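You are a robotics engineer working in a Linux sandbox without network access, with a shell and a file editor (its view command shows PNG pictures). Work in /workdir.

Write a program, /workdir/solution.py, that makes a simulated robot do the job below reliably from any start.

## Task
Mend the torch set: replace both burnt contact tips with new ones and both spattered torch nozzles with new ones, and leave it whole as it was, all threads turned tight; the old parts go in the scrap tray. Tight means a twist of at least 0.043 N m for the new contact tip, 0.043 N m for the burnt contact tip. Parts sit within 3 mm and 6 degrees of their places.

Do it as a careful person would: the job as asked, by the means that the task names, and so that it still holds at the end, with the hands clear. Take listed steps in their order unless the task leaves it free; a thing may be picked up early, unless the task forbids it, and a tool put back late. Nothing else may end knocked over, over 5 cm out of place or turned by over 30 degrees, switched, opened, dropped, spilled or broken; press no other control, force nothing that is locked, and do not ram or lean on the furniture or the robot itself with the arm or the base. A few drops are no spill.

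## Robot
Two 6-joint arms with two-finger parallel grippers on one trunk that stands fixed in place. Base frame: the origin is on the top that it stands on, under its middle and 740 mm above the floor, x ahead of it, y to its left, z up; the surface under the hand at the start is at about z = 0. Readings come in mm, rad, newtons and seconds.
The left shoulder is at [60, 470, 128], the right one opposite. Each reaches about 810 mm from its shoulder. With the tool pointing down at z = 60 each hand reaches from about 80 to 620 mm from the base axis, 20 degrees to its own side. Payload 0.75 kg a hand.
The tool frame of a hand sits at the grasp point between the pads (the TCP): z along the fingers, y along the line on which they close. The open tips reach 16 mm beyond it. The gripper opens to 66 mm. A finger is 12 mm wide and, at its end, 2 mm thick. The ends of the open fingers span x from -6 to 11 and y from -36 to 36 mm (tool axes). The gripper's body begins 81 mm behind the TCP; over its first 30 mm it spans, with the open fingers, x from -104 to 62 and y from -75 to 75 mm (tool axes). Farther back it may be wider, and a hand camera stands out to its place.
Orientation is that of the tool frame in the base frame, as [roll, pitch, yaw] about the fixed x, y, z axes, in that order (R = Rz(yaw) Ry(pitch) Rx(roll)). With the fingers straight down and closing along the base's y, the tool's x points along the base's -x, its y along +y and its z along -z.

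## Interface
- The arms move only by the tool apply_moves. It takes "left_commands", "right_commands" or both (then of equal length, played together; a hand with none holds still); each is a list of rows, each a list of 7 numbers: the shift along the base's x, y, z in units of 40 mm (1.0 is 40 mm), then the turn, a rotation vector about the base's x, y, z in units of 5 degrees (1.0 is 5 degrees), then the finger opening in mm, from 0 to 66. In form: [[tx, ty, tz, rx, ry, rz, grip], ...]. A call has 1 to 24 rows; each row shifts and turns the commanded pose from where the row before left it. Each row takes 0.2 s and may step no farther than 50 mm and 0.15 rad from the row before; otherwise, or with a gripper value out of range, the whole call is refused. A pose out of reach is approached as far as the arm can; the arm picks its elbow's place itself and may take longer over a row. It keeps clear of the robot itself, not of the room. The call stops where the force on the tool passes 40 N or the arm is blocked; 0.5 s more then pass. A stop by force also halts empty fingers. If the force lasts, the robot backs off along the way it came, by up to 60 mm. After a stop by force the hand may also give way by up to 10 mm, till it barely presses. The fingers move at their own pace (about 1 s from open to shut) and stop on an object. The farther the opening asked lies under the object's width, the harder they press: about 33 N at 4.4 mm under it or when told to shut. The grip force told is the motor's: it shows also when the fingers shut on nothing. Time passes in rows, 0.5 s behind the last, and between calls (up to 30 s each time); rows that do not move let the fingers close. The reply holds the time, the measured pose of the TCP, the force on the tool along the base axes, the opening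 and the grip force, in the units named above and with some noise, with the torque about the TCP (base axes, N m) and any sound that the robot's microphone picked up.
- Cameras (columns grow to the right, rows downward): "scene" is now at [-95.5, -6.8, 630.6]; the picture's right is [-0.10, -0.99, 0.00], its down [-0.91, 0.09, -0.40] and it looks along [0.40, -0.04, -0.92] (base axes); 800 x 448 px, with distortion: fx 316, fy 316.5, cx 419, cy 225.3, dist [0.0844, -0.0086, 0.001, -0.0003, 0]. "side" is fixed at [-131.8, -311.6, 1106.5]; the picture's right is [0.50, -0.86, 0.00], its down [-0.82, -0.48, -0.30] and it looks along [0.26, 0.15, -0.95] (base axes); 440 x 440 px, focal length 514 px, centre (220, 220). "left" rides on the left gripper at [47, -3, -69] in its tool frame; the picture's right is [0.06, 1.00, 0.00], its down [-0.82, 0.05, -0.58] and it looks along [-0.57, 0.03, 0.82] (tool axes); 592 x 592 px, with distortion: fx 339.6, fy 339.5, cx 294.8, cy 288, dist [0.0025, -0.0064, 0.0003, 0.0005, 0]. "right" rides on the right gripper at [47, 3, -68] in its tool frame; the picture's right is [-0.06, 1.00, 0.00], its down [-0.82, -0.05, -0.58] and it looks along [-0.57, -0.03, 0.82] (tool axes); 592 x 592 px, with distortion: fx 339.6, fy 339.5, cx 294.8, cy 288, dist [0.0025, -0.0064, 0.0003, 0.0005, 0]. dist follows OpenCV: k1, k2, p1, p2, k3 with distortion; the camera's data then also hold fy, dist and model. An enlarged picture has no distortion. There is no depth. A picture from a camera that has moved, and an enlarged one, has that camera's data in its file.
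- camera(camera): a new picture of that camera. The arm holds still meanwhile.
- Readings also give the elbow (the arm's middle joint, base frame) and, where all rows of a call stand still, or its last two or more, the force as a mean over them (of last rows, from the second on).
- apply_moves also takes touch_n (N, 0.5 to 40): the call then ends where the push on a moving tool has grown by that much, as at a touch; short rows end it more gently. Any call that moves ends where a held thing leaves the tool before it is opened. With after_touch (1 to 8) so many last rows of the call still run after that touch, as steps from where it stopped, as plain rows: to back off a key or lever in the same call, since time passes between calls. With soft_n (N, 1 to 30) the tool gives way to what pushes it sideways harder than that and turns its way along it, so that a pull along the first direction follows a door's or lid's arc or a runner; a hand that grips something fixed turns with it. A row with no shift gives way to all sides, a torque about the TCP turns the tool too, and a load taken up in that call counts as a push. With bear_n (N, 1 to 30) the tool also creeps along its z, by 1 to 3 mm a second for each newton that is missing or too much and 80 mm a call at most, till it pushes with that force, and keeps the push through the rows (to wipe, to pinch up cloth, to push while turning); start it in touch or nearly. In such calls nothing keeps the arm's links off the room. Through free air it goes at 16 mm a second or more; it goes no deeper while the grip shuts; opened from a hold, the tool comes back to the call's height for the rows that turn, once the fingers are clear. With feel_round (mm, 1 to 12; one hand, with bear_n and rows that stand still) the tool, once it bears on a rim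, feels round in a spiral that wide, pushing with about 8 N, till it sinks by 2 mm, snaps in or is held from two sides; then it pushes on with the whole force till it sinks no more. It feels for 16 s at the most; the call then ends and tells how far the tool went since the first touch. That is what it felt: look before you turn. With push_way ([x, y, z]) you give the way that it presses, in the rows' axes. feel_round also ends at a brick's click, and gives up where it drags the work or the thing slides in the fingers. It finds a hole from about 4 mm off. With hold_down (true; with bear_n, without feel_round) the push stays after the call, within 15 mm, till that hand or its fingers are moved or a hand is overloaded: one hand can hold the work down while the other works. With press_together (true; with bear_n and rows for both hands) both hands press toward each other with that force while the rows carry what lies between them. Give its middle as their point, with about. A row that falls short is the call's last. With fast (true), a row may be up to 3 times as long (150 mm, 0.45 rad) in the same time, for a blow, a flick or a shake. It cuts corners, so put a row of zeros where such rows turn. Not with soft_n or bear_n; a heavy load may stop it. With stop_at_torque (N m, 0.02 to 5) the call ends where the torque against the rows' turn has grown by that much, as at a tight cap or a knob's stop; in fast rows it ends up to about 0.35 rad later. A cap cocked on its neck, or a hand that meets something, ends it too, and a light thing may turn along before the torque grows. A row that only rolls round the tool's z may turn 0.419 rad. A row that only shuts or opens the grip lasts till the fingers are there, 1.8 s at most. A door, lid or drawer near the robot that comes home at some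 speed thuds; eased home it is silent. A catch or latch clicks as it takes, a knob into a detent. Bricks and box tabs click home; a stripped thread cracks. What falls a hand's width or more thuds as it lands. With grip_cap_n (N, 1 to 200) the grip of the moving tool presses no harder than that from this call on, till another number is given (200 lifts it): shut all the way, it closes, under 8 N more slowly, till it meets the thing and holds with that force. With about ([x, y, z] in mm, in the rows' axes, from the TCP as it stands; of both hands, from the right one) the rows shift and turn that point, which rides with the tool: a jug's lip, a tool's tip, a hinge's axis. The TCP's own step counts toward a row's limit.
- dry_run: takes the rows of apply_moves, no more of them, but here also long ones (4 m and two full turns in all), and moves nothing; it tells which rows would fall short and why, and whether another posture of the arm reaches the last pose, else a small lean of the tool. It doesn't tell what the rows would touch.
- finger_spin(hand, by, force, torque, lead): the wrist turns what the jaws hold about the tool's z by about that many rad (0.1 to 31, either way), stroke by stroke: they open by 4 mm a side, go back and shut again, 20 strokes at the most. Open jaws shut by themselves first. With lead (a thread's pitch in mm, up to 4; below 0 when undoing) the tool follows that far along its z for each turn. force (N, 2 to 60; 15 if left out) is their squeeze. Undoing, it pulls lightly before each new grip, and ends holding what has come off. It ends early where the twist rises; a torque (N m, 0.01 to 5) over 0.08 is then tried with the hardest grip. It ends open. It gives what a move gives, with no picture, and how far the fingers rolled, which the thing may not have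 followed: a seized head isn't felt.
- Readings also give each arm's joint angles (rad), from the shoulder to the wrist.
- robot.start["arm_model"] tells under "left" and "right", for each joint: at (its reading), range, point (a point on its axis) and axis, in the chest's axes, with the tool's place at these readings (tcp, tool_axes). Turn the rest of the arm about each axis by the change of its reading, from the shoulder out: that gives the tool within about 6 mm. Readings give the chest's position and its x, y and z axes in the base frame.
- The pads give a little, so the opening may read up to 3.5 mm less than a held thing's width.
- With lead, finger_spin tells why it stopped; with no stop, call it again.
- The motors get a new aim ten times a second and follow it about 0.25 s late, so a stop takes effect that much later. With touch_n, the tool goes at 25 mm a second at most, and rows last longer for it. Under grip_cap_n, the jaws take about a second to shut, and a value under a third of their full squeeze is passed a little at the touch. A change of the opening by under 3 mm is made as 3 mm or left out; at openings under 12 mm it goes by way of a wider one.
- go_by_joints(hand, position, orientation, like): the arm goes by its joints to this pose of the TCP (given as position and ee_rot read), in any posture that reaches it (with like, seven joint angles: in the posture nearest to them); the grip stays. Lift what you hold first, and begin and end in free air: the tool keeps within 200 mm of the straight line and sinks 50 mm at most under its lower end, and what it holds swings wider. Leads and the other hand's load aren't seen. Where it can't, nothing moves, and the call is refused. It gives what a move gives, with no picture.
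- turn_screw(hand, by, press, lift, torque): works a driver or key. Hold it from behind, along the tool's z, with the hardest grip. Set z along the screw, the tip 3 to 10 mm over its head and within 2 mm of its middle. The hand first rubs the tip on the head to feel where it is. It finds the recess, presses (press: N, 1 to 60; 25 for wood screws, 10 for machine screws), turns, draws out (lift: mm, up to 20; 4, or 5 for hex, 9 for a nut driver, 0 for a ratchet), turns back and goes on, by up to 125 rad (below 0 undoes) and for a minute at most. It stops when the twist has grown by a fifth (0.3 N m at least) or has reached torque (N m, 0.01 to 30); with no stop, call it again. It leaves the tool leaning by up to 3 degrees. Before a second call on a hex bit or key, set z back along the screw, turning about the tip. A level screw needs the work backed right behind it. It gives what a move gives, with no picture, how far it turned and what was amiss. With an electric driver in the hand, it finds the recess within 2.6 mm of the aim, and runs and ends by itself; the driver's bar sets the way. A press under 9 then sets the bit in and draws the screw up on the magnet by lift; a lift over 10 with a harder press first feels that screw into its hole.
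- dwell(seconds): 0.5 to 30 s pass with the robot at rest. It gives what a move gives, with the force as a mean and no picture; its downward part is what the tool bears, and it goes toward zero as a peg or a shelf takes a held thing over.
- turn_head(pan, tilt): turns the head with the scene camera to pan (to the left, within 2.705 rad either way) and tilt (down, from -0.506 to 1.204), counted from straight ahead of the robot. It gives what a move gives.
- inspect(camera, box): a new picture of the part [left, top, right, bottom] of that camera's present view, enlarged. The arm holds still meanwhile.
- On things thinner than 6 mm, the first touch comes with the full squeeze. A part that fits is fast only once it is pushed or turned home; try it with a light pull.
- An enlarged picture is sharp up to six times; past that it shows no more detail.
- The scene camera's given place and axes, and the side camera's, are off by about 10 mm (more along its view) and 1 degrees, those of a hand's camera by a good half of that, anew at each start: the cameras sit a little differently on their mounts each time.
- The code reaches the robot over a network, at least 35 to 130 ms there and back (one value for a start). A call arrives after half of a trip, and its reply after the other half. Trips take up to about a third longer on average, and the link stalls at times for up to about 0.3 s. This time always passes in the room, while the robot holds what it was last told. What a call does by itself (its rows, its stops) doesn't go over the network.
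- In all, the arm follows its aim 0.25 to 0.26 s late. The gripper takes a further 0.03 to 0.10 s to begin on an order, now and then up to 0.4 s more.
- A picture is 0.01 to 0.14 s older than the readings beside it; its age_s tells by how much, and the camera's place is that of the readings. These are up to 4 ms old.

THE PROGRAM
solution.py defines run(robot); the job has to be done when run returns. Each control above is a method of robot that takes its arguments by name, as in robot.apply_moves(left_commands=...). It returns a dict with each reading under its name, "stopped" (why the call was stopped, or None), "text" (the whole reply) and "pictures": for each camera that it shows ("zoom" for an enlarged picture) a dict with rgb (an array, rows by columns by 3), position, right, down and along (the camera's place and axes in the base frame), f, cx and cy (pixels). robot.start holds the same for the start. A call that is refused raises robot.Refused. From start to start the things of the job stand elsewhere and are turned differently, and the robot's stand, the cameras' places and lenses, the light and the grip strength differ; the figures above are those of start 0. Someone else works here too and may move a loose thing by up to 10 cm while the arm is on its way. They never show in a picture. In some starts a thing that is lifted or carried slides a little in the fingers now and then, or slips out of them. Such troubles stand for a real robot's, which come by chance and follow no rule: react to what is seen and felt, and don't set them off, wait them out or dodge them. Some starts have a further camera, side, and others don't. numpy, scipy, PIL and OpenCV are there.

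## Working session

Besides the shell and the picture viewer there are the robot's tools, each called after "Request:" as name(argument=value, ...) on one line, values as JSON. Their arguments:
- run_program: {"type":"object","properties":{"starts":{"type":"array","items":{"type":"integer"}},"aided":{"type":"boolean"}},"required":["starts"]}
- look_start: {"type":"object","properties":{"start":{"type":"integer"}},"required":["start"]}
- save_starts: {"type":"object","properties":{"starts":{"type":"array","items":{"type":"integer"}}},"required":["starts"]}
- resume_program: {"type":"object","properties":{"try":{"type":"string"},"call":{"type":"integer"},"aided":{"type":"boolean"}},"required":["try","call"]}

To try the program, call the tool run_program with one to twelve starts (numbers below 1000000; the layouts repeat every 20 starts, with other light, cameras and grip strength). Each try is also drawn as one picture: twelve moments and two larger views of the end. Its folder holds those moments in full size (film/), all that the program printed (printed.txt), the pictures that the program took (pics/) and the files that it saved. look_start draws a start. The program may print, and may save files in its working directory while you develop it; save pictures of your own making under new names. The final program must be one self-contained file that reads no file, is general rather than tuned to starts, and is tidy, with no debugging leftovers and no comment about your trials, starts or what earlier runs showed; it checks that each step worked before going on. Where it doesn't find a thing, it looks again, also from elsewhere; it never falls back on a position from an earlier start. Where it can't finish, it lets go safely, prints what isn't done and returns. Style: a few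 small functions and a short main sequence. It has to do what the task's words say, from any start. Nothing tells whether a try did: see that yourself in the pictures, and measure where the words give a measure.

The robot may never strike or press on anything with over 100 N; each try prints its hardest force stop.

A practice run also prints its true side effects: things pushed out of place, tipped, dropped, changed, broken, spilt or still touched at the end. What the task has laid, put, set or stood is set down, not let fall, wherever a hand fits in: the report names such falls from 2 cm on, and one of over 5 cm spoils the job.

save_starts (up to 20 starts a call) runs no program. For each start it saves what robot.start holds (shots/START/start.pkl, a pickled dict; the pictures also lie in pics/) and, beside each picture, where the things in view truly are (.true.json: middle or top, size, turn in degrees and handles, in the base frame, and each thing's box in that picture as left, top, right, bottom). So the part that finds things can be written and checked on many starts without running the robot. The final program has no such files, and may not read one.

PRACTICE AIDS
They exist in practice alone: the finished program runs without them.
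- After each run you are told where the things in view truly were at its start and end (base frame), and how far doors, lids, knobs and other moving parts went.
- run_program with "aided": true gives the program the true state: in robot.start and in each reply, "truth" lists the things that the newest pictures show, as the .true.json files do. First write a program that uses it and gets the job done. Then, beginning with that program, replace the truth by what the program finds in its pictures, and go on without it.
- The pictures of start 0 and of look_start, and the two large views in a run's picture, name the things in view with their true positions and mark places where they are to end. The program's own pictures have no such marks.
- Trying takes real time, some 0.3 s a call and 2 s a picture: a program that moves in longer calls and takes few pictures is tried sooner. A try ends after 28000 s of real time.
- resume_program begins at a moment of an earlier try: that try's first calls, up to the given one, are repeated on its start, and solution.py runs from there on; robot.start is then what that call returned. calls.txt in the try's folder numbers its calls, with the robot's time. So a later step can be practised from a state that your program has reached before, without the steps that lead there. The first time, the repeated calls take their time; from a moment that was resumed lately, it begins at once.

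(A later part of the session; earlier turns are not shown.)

Request:
run_program(starts=[9104,9105,9107,9109,9110,9112,9114,9115,9116,9117,9118,9119])

```text
start 9104: the program ran to its end; ended at 958 s after 574 calls; force stops 0; side effects: none; picture: runs/063_start9104/film.png
truly, at the start (base frame, mm): new contact tip middle [231.0, -53.0, 5.0], turned 154.0 degrees; new torch nozzle middle [150.0, -246.0, 12.0], turned -85.0 degrees; new contact tip middle [35.0, -163.0, 5.0], turned 57.0 degrees; new torch nozzle middle [126.0, -220.0, 12.0], turned -57.0 degrees; burnt contact tip middle [147.0, 15.0, 149.0], turned -90.0 degrees; burnt contact tip middle [147.0, -135.0, 149.0], turned -90.0 degrees; spattered torch nozzle middle [147.0, 15.0, 135.0], turned -90.0 degrees; spattered torch nozzle middle [147.0, -135.0, 135.0], turned -90.0 degrees; scrap tray top [100.0, 203.0, 4.0], turned -63.0 degrees; torch neck leaflet middle [378.0, -167.0, 133.0], turned -95.0 degrees; tripod work light middle [99.0, 856.0, -40.0], turned 90.0 degrees
truly, at the end (base frame, mm): new contact tip middle [147.0, 15.0, 149.0], turned 56.0 degrees; new torch nozzle middle [147.0, -135.0, 135.0], turned 138.0 degrees; new contact tip middle [147.0, -135.0, 149.0], turned -177.0 degrees; new torch nozzle middle [147.0, 15.0, 135.0], turned -5.0 degrees; burnt contact tip middle [38.0, 220.0, 20.0], turned 17.0 degrees; burnt contact tip middle [80.0, 139.0, 20.0], turned 70.0 degrees; spattered torch nozzle middle [162.0, 184.0, 34.0], turned -88.0 degrees; spattered torch nozzle middle [96.0, 202.0, 34.0], turned -148.0 degrees; scrap tray top [100.0, 203.0, 4.0], turned -63.0 degrees; tripod work light middle [99.0, 856.0, -40.0], turned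 90.0 degrees; torch neck leaflet middle [378.0, -167.0, 133.0], turned -95.0 degrees

start 9105: the program ran to its end; ended at 1005 s after 602 calls; force stops 0; side effects: none; picture: runs/063_start9105/film.png
truly, at the start (base frame, mm): new contact tip middle [21.0, -193.0, 5.0], turned 165.0 degrees; new torch nozzle middle [188.0, -84.0, 22.0], turned -75.0 degrees; new contact tip middle [257.0, -277.0, 5.0], turned 17.0 degrees; new torch nozzle middle [59.0, -113.0, 13.0], turned 108.0 degrees; burnt contact tip middle [147.0, 15.0, 149.0], turned -90.0 degrees; burnt contact tip middle [147.0, -135.0, 149.0], turned -90.0 degrees; spattered torch nozzle middle [147.0, 15.0, 135.0], turned -90.0 degrees; spattered torch nozzle middle [147.0, -135.0, 135.0], turned -90.0 degrees; scrap tray top [146.0, 271.0, 4.0], turned -72.0 degrees; scrap tray middle [146.0, 271.0, 15.0], turned -72.0 degrees; tripod work light middle [99.0, 856.0, -40.0], turned 90.0 degrees
truly, at the end (base frame, mm): new contact tip middle [147.0, 15.0, 149.0], turned -85.0 degrees; new torch nozzle middle [147.0, 15.0, 135.0], turned -57.0 degrees; new contact tip middle [147.0, -135.0, 149.0], turned -39.0 degrees; new torch nozzle middle [147.0, -135.0, 135.0], turned -60.0 degrees; burnt contact tip middle [208.0, 244.0, 20.0], turned -13.0 degrees; burnt contact tip middle [166.0, 230.0, 20.0], turned -54.0 degrees; spattered torch nozzle middle [124.0, 216.0, 34.0], turned 35.0 degrees; spattered torch nozzle middle [194.0, 288.0, 34.0], turned 122.0 degrees; scrap tray top [146.0, 271.0, 4.0], turned -72.0 degrees; scrap tray middle [146.0, 271.0, 15.0], turned -72.0 degrees; tripod work light middle [99.0, 856.0, -40.0], turned 90.0 degrees
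renew: the right arm stopped in row 6 (right hand): the held thing left the tool

start 9107: the program ran to its end; ended at 972 s after 587 calls; force stops 0; side effects: none; picture: runs/063_start9107/film.png
truly, at the start (base frame, mm): new contact tip middle [107.0, -135.0, 5.0], turned -86.0 degrees; new torch nozzle middle [40.0, -166.0, 13.0], turned 66.0 degrees; new contact tip middle [31.0, -299.0, 5.0], turned -2.0 degrees; new torch nozzle middle [32.0, -237.0, 13.0], turned -161.0 degrees; burnt contact tip middle [197.0, 65.0, 149.0], turned -90.0 degrees; burnt contact tip middle [197.0, -85.0, 149.0], turned -90.0 degrees; spattered torch nozzle middle [197.0, 65.0, 135.0], turned -90.0 degrees; spattered torch nozzle middle [197.0, -85.0, 135.0], turned -90.0 degrees; scrap tray top [141.0, 252.0, 4.0], turned -80.0 degrees; scrap tray middle [141.0, 252.0, 15.0], turned -80.0 degrees
truly, at the end (base frame, mm): new contact tip middle [197.0, -85.0, 149.0], turned -84.0 degrees; new torch nozzle middle [197.0, -85.0, 135.0], turned -57.0 degrees; new contact tip middle [197.0, 65.0, 149.0], turned 153.0 degrees; new torch nozzle middle [197.0, 65.0, 135.0], turned 125.0 degrees; burnt contact tip middle [155.0, 207.0, 20.0], turned 15.0 degrees; burnt contact tip middle [99.0, 241.0, 20.0], turned 91.0 degrees; spattered torch nozzle middle [109.0, 201.0, 34.0], turned -120.0 degrees; spattered torch nozzle middle [184.0, 263.0, 34.0], turned -149.0 degrees; scrap tray top [141.0, 252.0, 4.0], turned -80.0 degrees; scrap tray middle [141.0, 252.0, 15.0], turned -80.0 degrees; tripod work light middle [149.0, 906.0, -40.0], turned 90.0 degrees

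start 9109: the program ran to its end; ended at 990 s after 581 calls; force stops 0; side effects: none; picture: runs/063_start9109/film.png
truly, at the start (base frame, mm): new contact tip middle [252.0, -215.0, 5.0], turned 119.0 degrees; new torch nozzle middle [93.0, -136.0, 13.0], turned -179.0 degrees; new contact tip middle [117.0, -78.0, 5.0], turned -180.0 degrees; new torch nozzle middle [52.0, -255.0, 13.0], turned -124.0 degrees; burnt contact tip middle [197.0, 65.0, 149.0], turned -90.0 degrees; burnt contact tip middle [197.0, -85.0, 149.0], turned -90.0 degrees; spattered torch nozzle middle [197.0, 65.0, 135.0], turned -90.0 degrees; spattered torch nozzle middle [197.0, -85.0, 135.0], turned -90.0 degrees; scrap tray top [162.0, 258.0, 4.0], turned -81.0 degrees; torch neck leaflet middle [441.0, -105.0, 133.0], turned -103.0 degrees; scrap tray middle [162.0, 258.0, 15.0], turned -81.0 degrees
truly, at the end (base frame, mm): new contact tip middle [197.0, -85.0, 149.0], turned -177.0 degrees; new torch nozzle middle [197.0, 65.0, 135.0], turned 175.0 degrees; new contact tip middle [197.0, 65.0, 149.0], turned -123.0 degrees; new torch nozzle middle [197.0, -85.0, 135.0], turned -32.0 degrees; burnt contact tip middle [125.0, 252.0, 20.0], turned 133.0 degrees; burnt contact tip middle [133.0, 206.0, 20.0], turned 96.0 degrees; spattered torch nozzle middle [221.0, 222.0, 34.0], turned -90.0 degrees; spattered torch nozzle middle [169.0, 259.0, 34.0], turned -150.0 degrees; scrap tray top [162.0, 258.0, 4.0], turned -81.0 degrees; scrap tray middle [162.0, 258.0, 15.0], turned -81.0 degrees; tripod work light middle [149.0, 906.0, -40.0], turned 90.0 degrees

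start 9110: the program ran to its end; ended at 1059 s after 630 calls; force stops 0; side effects: none; picture: runs/063_start9110/film.png
truly, at the start (base frame, mm): new contact tip middle [277.0, -208.0, 5.0], turned 136.0 degrees; new torch nozzle middle [48.0, -102.0, 13.0], turned 86.0 degrees; new contact tip middle [315.0, -75.0, 5.0], turned -60.0 degrees; new torch nozzle middle [211.0, 26.0, 23.0], turned 88.0 degrees; burnt contact tip middle [197.0, 115.0, 149.0], turned -90.0 degrees; burnt contact tip middle [197.0, -35.0, 149.0], turned -90.0 degrees; spattered torch nozzle middle [197.0, 115.0, 135.0], turned -90.0 degrees; spattered torch nozzle middle [197.0, -35.0, 135.0], turned -90.0 degrees; scrap tray top [118.0, 263.0, 4.0], turned -61.0 degrees; torch neck leaflet middle [442.0, -22.0, 133.0], turned -90.0 degrees; scrap tray middle [118.0, 263.0, 15.0], turned -61.0 degrees
truly, at the end (base frame, mm): new contact tip middle [197.0, -35.0, 149.0], turned -60.0 degrees; new torch nozzle middle [197.0, -35.0, 135.0], turned -72.0 degrees; new contact tip middle [197.0, 115.0, 149.0], turned -61.0 degrees; new torch nozzle middle [197.0, 115.0, 135.0], turned 43.0 degrees; burnt contact tip middle [151.0, 225.0, 20.0], turned 7.0 degrees; burnt contact tip middle [127.0, 264.0, 20.0], turned 136.0 degrees; spattered torch nozzle middle [109.0, 207.0, 34.0], turned -29.0 degrees; spattered torch nozzle middle [166.0, 291.0, 34.0], turned 4.0 degrees; scrap tray top [118.0, 263.0, 4.0], turned -61.0 degrees; scrap tray middle [118.0, 263.0, 15.0], turned -61.0 degrees
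renew: the contact tip is no longer where it was

start 9112: the program ran to its end; ended at 979 s after 603 calls; force stops 0; side effects: none; picture: runs/063_start9112/film.png
truly, at the start (base frame, mm): new contact tip middle [100.0, -97.0, 5.0], turned -87.0 degrees; new torch nozzle middle [39.0, -224.0, 13.0], turned 15.0 degrees; new contact tip middle [247.0, -170.0, 5.0], turned -21.0 degrees; new torch nozzle middle [190.0, -192.0, 20.0], turned 124.0 degrees; burnt contact tip middle [197.0, 65.0, 149.0], turned -90.0 degrees; burnt contact tip middle [197.0, -85.0, 149.0], turned -90.0 degrees; spattered torch nozzle middle [197.0, 65.0, 135.0], turned -90.0 degrees; spattered torch nozzle middle [197.0, -85.0, 135.0], turned -90.0 degrees; scrap tray top [134.0, 229.0, 4.0], turned -64.0 degrees; torch neck leaflet middle [423.0, -50.0, 133.0], turned -84.0 degrees; scrap tray middle [134.0, 229.0, 15.0], turned -64.0 degrees
truly, at the end (base frame, mm): new contact tip middle [197.0, 65.0, 149.0], turned -122.0 degrees; new torch nozzle middle [197.0, -85.0, 135.0], turned -164.0 degrees; new contact tip middle [197.0, -85.0, 149.0], turned -66.0 degrees; new torch nozzle middle [197.0, 65.0, 135.0], turned 179.0 degrees; burnt contact tip middle [139.0, 229.0, 20.0], turned 136.0 degrees; burnt contact tip middle [99.0, 211.0, 20.0], turned -28.0 degrees; spattered torch nozzle middle [120.0, 170.0, 34.0], turned -122.0 degrees; spattered torch nozzle middle [180.0, 248.0, 34.0], turned -147.0 degrees; scrap tray top [134.0, 229.0, 4.0], turned -64.0 degrees; scrap tray middle [134.0, 229.0, 15.0], turned -64.0 degrees; tripod work light middle [149.0, 906.0, -40.0], turned 90.0 degrees

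start 9114: the program ran to its end; ended at 1082 s after 665 calls; force stops 0; side effects: none; picture: runs/063_start9114/film.png
truly, at the start (base frame, mm): new contact tip middle [79.0, 23.0, 5.0], turned -30.0 degrees; new torch nozzle middle [183.0, -78.0, 23.0], turned -31.0 degrees; new contact tip middle [18.0, -235.0, 5.0], turned -176.0 degrees; new torch nozzle middle [83.0, -317.0, 27.0], turned 129.0 degrees; burnt contact tip middle [147.0, 15.0, 149.0], turned -90.0 degrees; burnt contact tip middle [147.0, -135.0, 149.0], turned -90.0 degrees; spattered torch nozzle middle [147.0, 15.0, 135.0], turned -90.0 degrees; spattered torch nozzle middle [147.0, -135.0, 135.0], turned -90.0 degrees; scrap tray top [144.0, 269.0, 4.0], turned -70.0 degrees; scrap tray middle [144.0, 269.0, 15.0], turned -70.0 degrees; tripod work light middle [99.0, 856.0, -40.0], turned 90.0 degrees
truly, at the end (base frame, mm): new contact tip middle [147.0, 15.0, 149.0], turned 33.0 degrees; new torch nozzle middle [147.0, 15.0, 135.0], turned -27.0 degrees; new contact tip middle [147.0, -135.0, 149.0], turned -40.0 degrees; new torch nozzle middle [147.0, -135.0, 135.0], turned -26.0 degrees; burnt contact tip middle [209.0, 242.0, 20.0], turned 10.0 degrees; burnt contact tip middle [149.0, 268.0, 20.0], turned 91.0 degrees; spattered torch nozzle middle [126.0, 212.0, 34.0], turned 32.0 degrees; spattered torch nozzle middle [193.0, 286.0, 34.0], turned 121.0 degrees; scrap tray top [144.0, 269.0, 4.0], turned -70.0 degrees; scrap tray middle [144.0, 269.0, 15.0], turned -70.0 degrees; tripod work light middle [99.0, 856.0, -40.0], turned 90.0 degrees

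start 9115: the program ran to its end; ended at 1155 s after 696 calls; force stops 0; side effects: none; picture: runs/063_start9115/film.png
truly, at the start (base frame, mm): new contact tip middle [142.0, 44.0, 5.0], turned 131.0 degrees; new torch nozzle middle [225.0, -194.0, 13.0], turned 62.0 degrees; new contact tip middle [58.0, -305.0, 5.0], turned -167.0 degrees; new torch nozzle middle [248.0, -372.0, 13.0], turned -46.0 degrees; burnt contact tip middle [197.0, 65.0, 149.0], turned -90.0 degrees; burnt contact tip middle [197.0, -85.0, 149.0], turned -90.0 degrees; spattered torch nozzle middle [197.0, 65.0, 135.0], turned -90.0 degrees; spattered torch nozzle middle [197.0, -85.0, 135.0], turned -90.0 degrees; scrap tray top [109.0, 251.0, 4.0], turned -97.0 degrees; torch neck leaflet middle [374.0, -10.0, 133.0], turned -85.0 degrees; scrap tray middle [109.0, 251.0, 15.0], turned -97.0 degrees
truly, at the end (base frame, mm): new contact tip middle [197.0, 65.0, 149.0], turned 136.0 degrees; new torch nozzle middle [197.0, -85.0, 135.0], turned -118.0 degrees; new contact tip middle [197.0, -85.0, 149.0], turned -135.0 degrees; new torch nozzle middle [197.0, 65.0, 135.0], turned 162.0 degrees; burnt contact tip middle [67.0, 255.0, 20.0], turned -22.0 degrees; burnt contact tip middle [146.0, 197.0, 20.0], turned 103.0 degrees; spattered torch nozzle middle [102.0, 201.0, 34.0], turned -1.0 degrees; spattered torch nozzle middle [154.0, 247.0, 34.0], turned -149.0 degrees; scrap tray top [109.0, 251.0, 4.0], turned -97.0 degrees; scrap tray middle [109.0, 251.0, 15.0], turned -97.0 degrees; tripod work light middle [149.0, 906.0, -40.0], turned 90.0 degrees
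renew: the right arm stopped in row 8 (right hand): the held thing left the tool

start 9116: the program ran to its end; ended at 1068 s after 638 calls; force stops 0; side effects: none; picture: runs/063_start9116/film.png
truly, at the start (base frame, mm): new contact tip middle [216.0, -358.0, 5.0], turned -51.0 degrees; new torch nozzle middle [9.0, -96.0, 13.0], turned 101.0 degrees; new contact tip middle [48.0, -82.0, 5.0], turned 136.0 degrees; new torch nozzle middle [115.0, -136.0, 22.0], turned 114.0 degrees; burnt contact tip middle [147.0, 15.0, 149.0], turned -90.0 degrees; burnt contact tip middle [147.0, -135.0, 149.0], turned -90.0 degrees; spattered torch nozzle middle [147.0, 15.0, 135.0], turned -90.0 degrees; spattered torch nozzle middle [147.0, -135.0, 135.0], turned -90.0 degrees; scrap tray top [25.0, 247.0, 4.0], turned -85.0 degrees; torch neck leaflet middle [394.0, -161.0, 133.0], turned -75.0 degrees; tripod work light middle [99.0, 856.0, -40.0], turned 90.0 degrees
truly, at the end (base frame, mm): new contact tip middle [147.0, -135.0, 149.0], turned -174.0 degrees; new torch nozzle middle [147.0, 15.0, 135.0], turned -26.0 degrees; new contact tip middle [147.0, 15.0, 149.0], turned 11.0 degrees; new torch nozzle middle [147.0, -135.0, 135.0], turned -55.0 degrees; burnt contact tip middle [26.0, 248.0, 20.0], turned 131.0 degrees; burnt contact tip middle [-15.0, 245.0, 20.0], turned -22.0 degrees; spattered torch nozzle middle [-12.0, 198.0, 34.0], turned -117.0 degrees; spattered torch nozzle middle [75.0, 250.0, 34.0], turned -29.0 degrees; scrap tray top [25.0, 247.0, 4.0], turned -85.0 degrees; tripod work light middle [99.0, 856.0, -40.0], turned 90.0 degrees; torch neck leaflet middle [394.0, -161.0, 133.0], turned -75.0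 degrees

start 9117: the program ran to its end; ended at 987 s after 591 calls; force stops 0; side effects: none; picture: runs/063_start9117/film.png
truly, at the start (base frame, mm): new contact tip middle [66.0, -136.0, 5.0], turned 166.0 degrees; new torch nozzle middle [161.0, -86.0, 23.0], turned -73.0 degrees; new contact tip middle [36.0, -212.0, 5.0], turned 82.0 degrees; new torch nozzle middle [87.0, -70.0, 17.0], turned -123.0 degrees; burnt contact tip middle [147.0, 15.0, 149.0], turned -90.0 degrees; burnt contact tip middle [147.0, -135.0, 149.0], turned -90.0 degrees; spattered torch nozzle middle [147.0, 15.0, 135.0], turned -90.0 degrees; spattered torch nozzle middle [147.0, -135.0, 135.0], turned -90.0 degrees; scrap tray top [139.0, 227.0, 4.0], turned -128.0 degrees; tripod work light middle [99.0, 856.0, -40.0], turned 90.0 degrees; scrap tray middle [139.0, 227.0, 15.0], turned -128.0 degrees
truly, at the end (base frame, mm): new contact tip middle [147.0, -135.0, 149.0], turned -11.0 degrees; new torch nozzle middle [147.0, 15.0, 135.0], turned 78.0 degrees; new contact tip middle [147.0, 15.0, 149.0], turned -121.0 degrees; new torch nozzle middle [147.0, -135.0, 135.0], turned -40.0 degrees; burnt contact tip middle [171.0, 266.0, 20.0], turned 39.0 degrees; burnt contact tip middle [209.0, 238.0, 20.0], turned 7.0 degrees; spattered torch nozzle middle [153.0, 168.0, 34.0], turned 32.0 degrees; spattered torch nozzle middle [146.0, 229.0, 34.0], turned -119.0 degrees; scrap tray top [139.0, 227.0, 4.0], turned -128.0 degrees; tripod work light middle [99.0, 856.0, -40.0], turned 90.0 degrees; scrap tray middle [139.0, 227.0, 15.0], turned -128.0 degrees

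start 9118: the program ran to its end; ended at 979 s after 592 calls; force stops 0; side effects: none; picture: runs/063_start9118/film.png
truly, at the start (base frame, mm): new contact tip middle [58.0, -144.0, 5.0], turned -147.0 degrees; new torch nozzle middle [219.0, -172.0, 12.0], turned -154.0 degrees; new contact tip middle [244.0, -226.0, 5.0], turned 163.0 degrees; new torch nozzle middle [178.0, -9.0, 23.0], turned 179.0 degrees; burnt contact tip middle [197.0, 65.0, 149.0], turned -90.0 degrees; burnt contact tip middle [197.0, -85.0, 149.0], turned -90.0 degrees; spattered torch nozzle middle [197.0, 65.0, 135.0], turned -90.0 degrees; spattered torch nozzle middle [197.0, -85.0, 135.0], turned -90.0 degrees; scrap tray top [118.0, 243.0, 4.0], turned -59.0 degrees; torch neck leaflet middle [448.0, -78.0, 133.0], turned -101.0 degrees; scrap tray middle [118.0, 243.0, 15.0], turned -59.0 degrees
truly, at the end (base frame, mm): new contact tip middle [197.0, -85.0, 149.0], turned 132.0 degrees; new torch nozzle middle [197.0, -85.0, 135.0], turned -136.0 degrees; new contact tip middle [197.0, 65.0, 149.0], turned -148.0 degrees; new torch nozzle middle [197.0, 65.0, 135.0], turned 56.0 degrees; burnt contact tip middle [86.0, 222.0, 20.0], turned 135.0 degrees; burnt contact tip middle [186.0, 228.0, 20.0], turned -29.0 degrees; spattered torch nozzle middle [108.0, 184.0, 34.0], turned -119.0 degrees; spattered torch nozzle middle [125.0, 241.0, 34.0], turned -28.0 degrees; scrap tray top [118.0, 243.0, 4.0], turned -59.0 degrees; tripod work light middle [149.0, 906.0, -40.0], turned 90.0 degrees; scrap tray middle [118.0, 243.0, 15.0], turned -59.0 degrees

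start 9119: the program ran to its end; ended at 1106 s after 625 calls; force stops 0; side effects: none; picture: runs/063_start9119/film.png
truly, at the start (base frame, mm): new contact tip middle [206.0, -350.0, 5.0], turned 17.0 degrees; new torch nozzle middle [142.0, -58.0, 23.0], turned -50.0 degrees; new contact tip middle [165.0, -197.0, 5.0], turned -91.0 degrees; new torch nozzle middle [122.0, -170.0, 23.0], turned -2.0 degrees; burnt contact tip middle [147.0, 15.0, 149.0], turned -90.0 degrees; burnt contact tip middle [147.0, -135.0, 149.0], turned -90.0 degrees; spattered torch nozzle middle [147.0, 15.0, 135.0], turned -90.0 degrees; spattered torch nozzle middle [147.0, -135.0, 135.0], turned -90.0 degrees; scrap tray top [106.0, 256.0, 4.0], turned -79.0 degrees; tripod work light middle [99.0, 856.0, -40.0], turned 90.0 degrees; torch neck leaflet middle [373.0, 22.0, 133.0], turned -98.0 degrees
truly, at the end (base frame, mm): new contact tip middle [147.0, -135.0, 149.0], turned -179.0 degrees; new torch nozzle middle [147.0, -135.0, 135.0], turned -57.0 degrees; new contact tip middle [147.0, 15.0, 149.0], turned -118.0 degrees; new torch nozzle middle [147.0, 15.0, 135.0], turned -176.0 degrees; burnt contact tip middle [167.0, 220.0, 20.0], turned -16.0 degrees; burnt contact tip middle [70.0, 250.0, 20.0], turned 101.0 degrees; spattered torch nozzle middle [78.0, 206.0, 34.0], turned -118.0 degrees; spattered torch nozzle middle [158.0, 267.0, 34.0], turned 121.0 degrees; scrap tray top [106.0, 256.0, 4.0], turned -79.0 degrees; tripod work light middle [99.0, 856.0, -40.0], turned 90.0 degrees; scrap tray middle [106.0, 256.0, 15.0], turned -79.0 degrees
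```

View /workdir/runs/063_start9115/film.png

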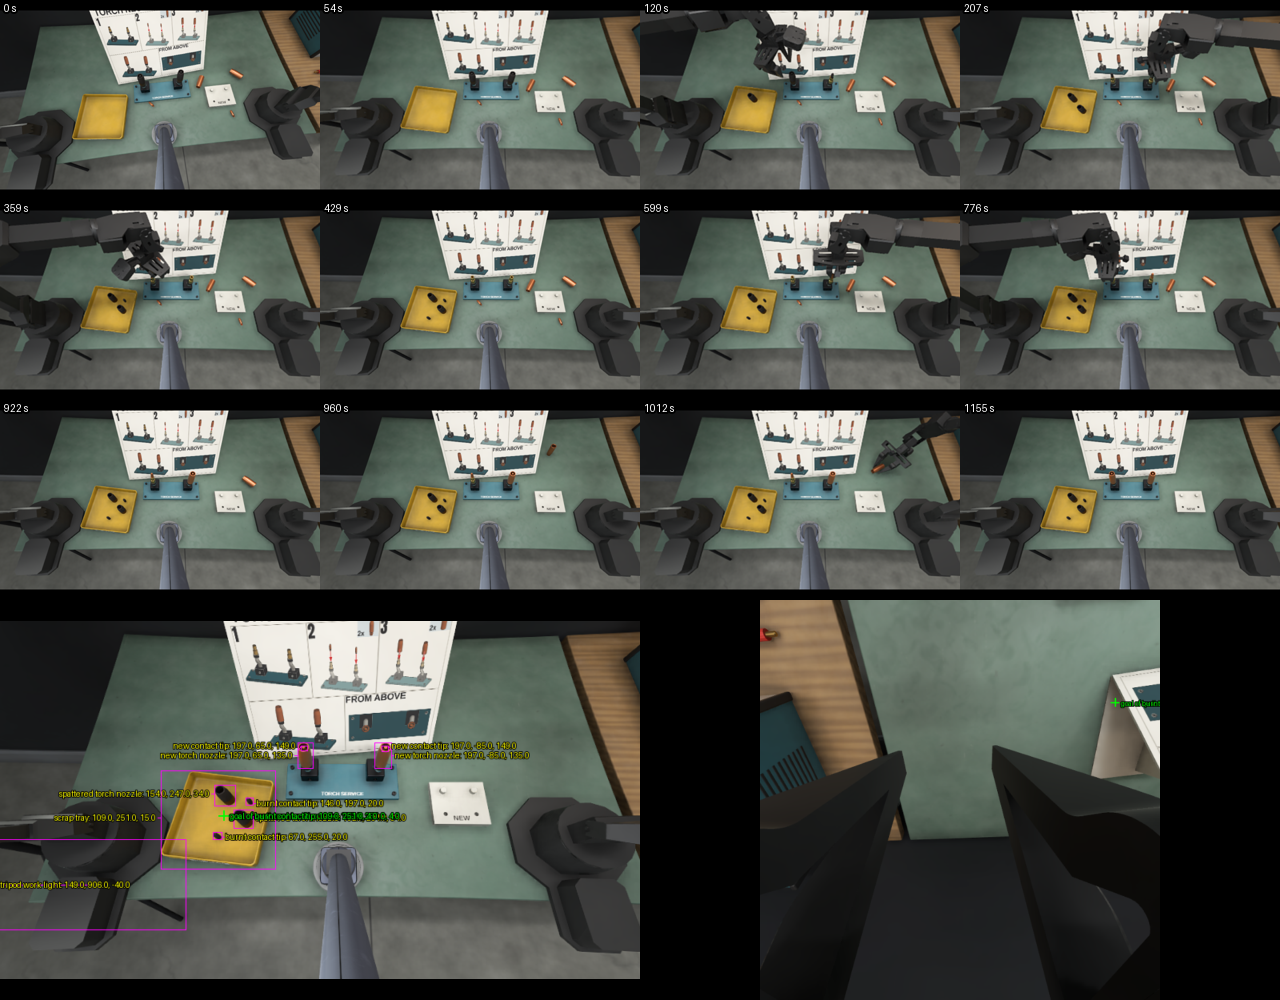

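```bash
cd /workdir; md5sum solution.py runs/063_start9119/solution.py; for d in runs/059_* runs/060_* runs/063_*; do cat $d/printed.txt; [ -s $d/printed.txt ] && echo; done | sed 's/row [0-9]*/row N/' | grep . | sort | uniq -c
```

```text
3da46d096ce17d612f51b06587dc4ed3  solution.py
3da46d096ce17d612f51b06587dc4ed3  runs/063_start9119/solution.py
      1 renew: the contact tip does not go on the neck
      1 renew: the contact tip has slipped out of the right hand
      3 renew: the contact tip is no longer where it was
      1 renew: the nozzle is no longer where it was
      6 renew: the right arm stopped in row N (right hand): the held thing left the tool
      1 renew: the right hand does not get to the nozzle
```

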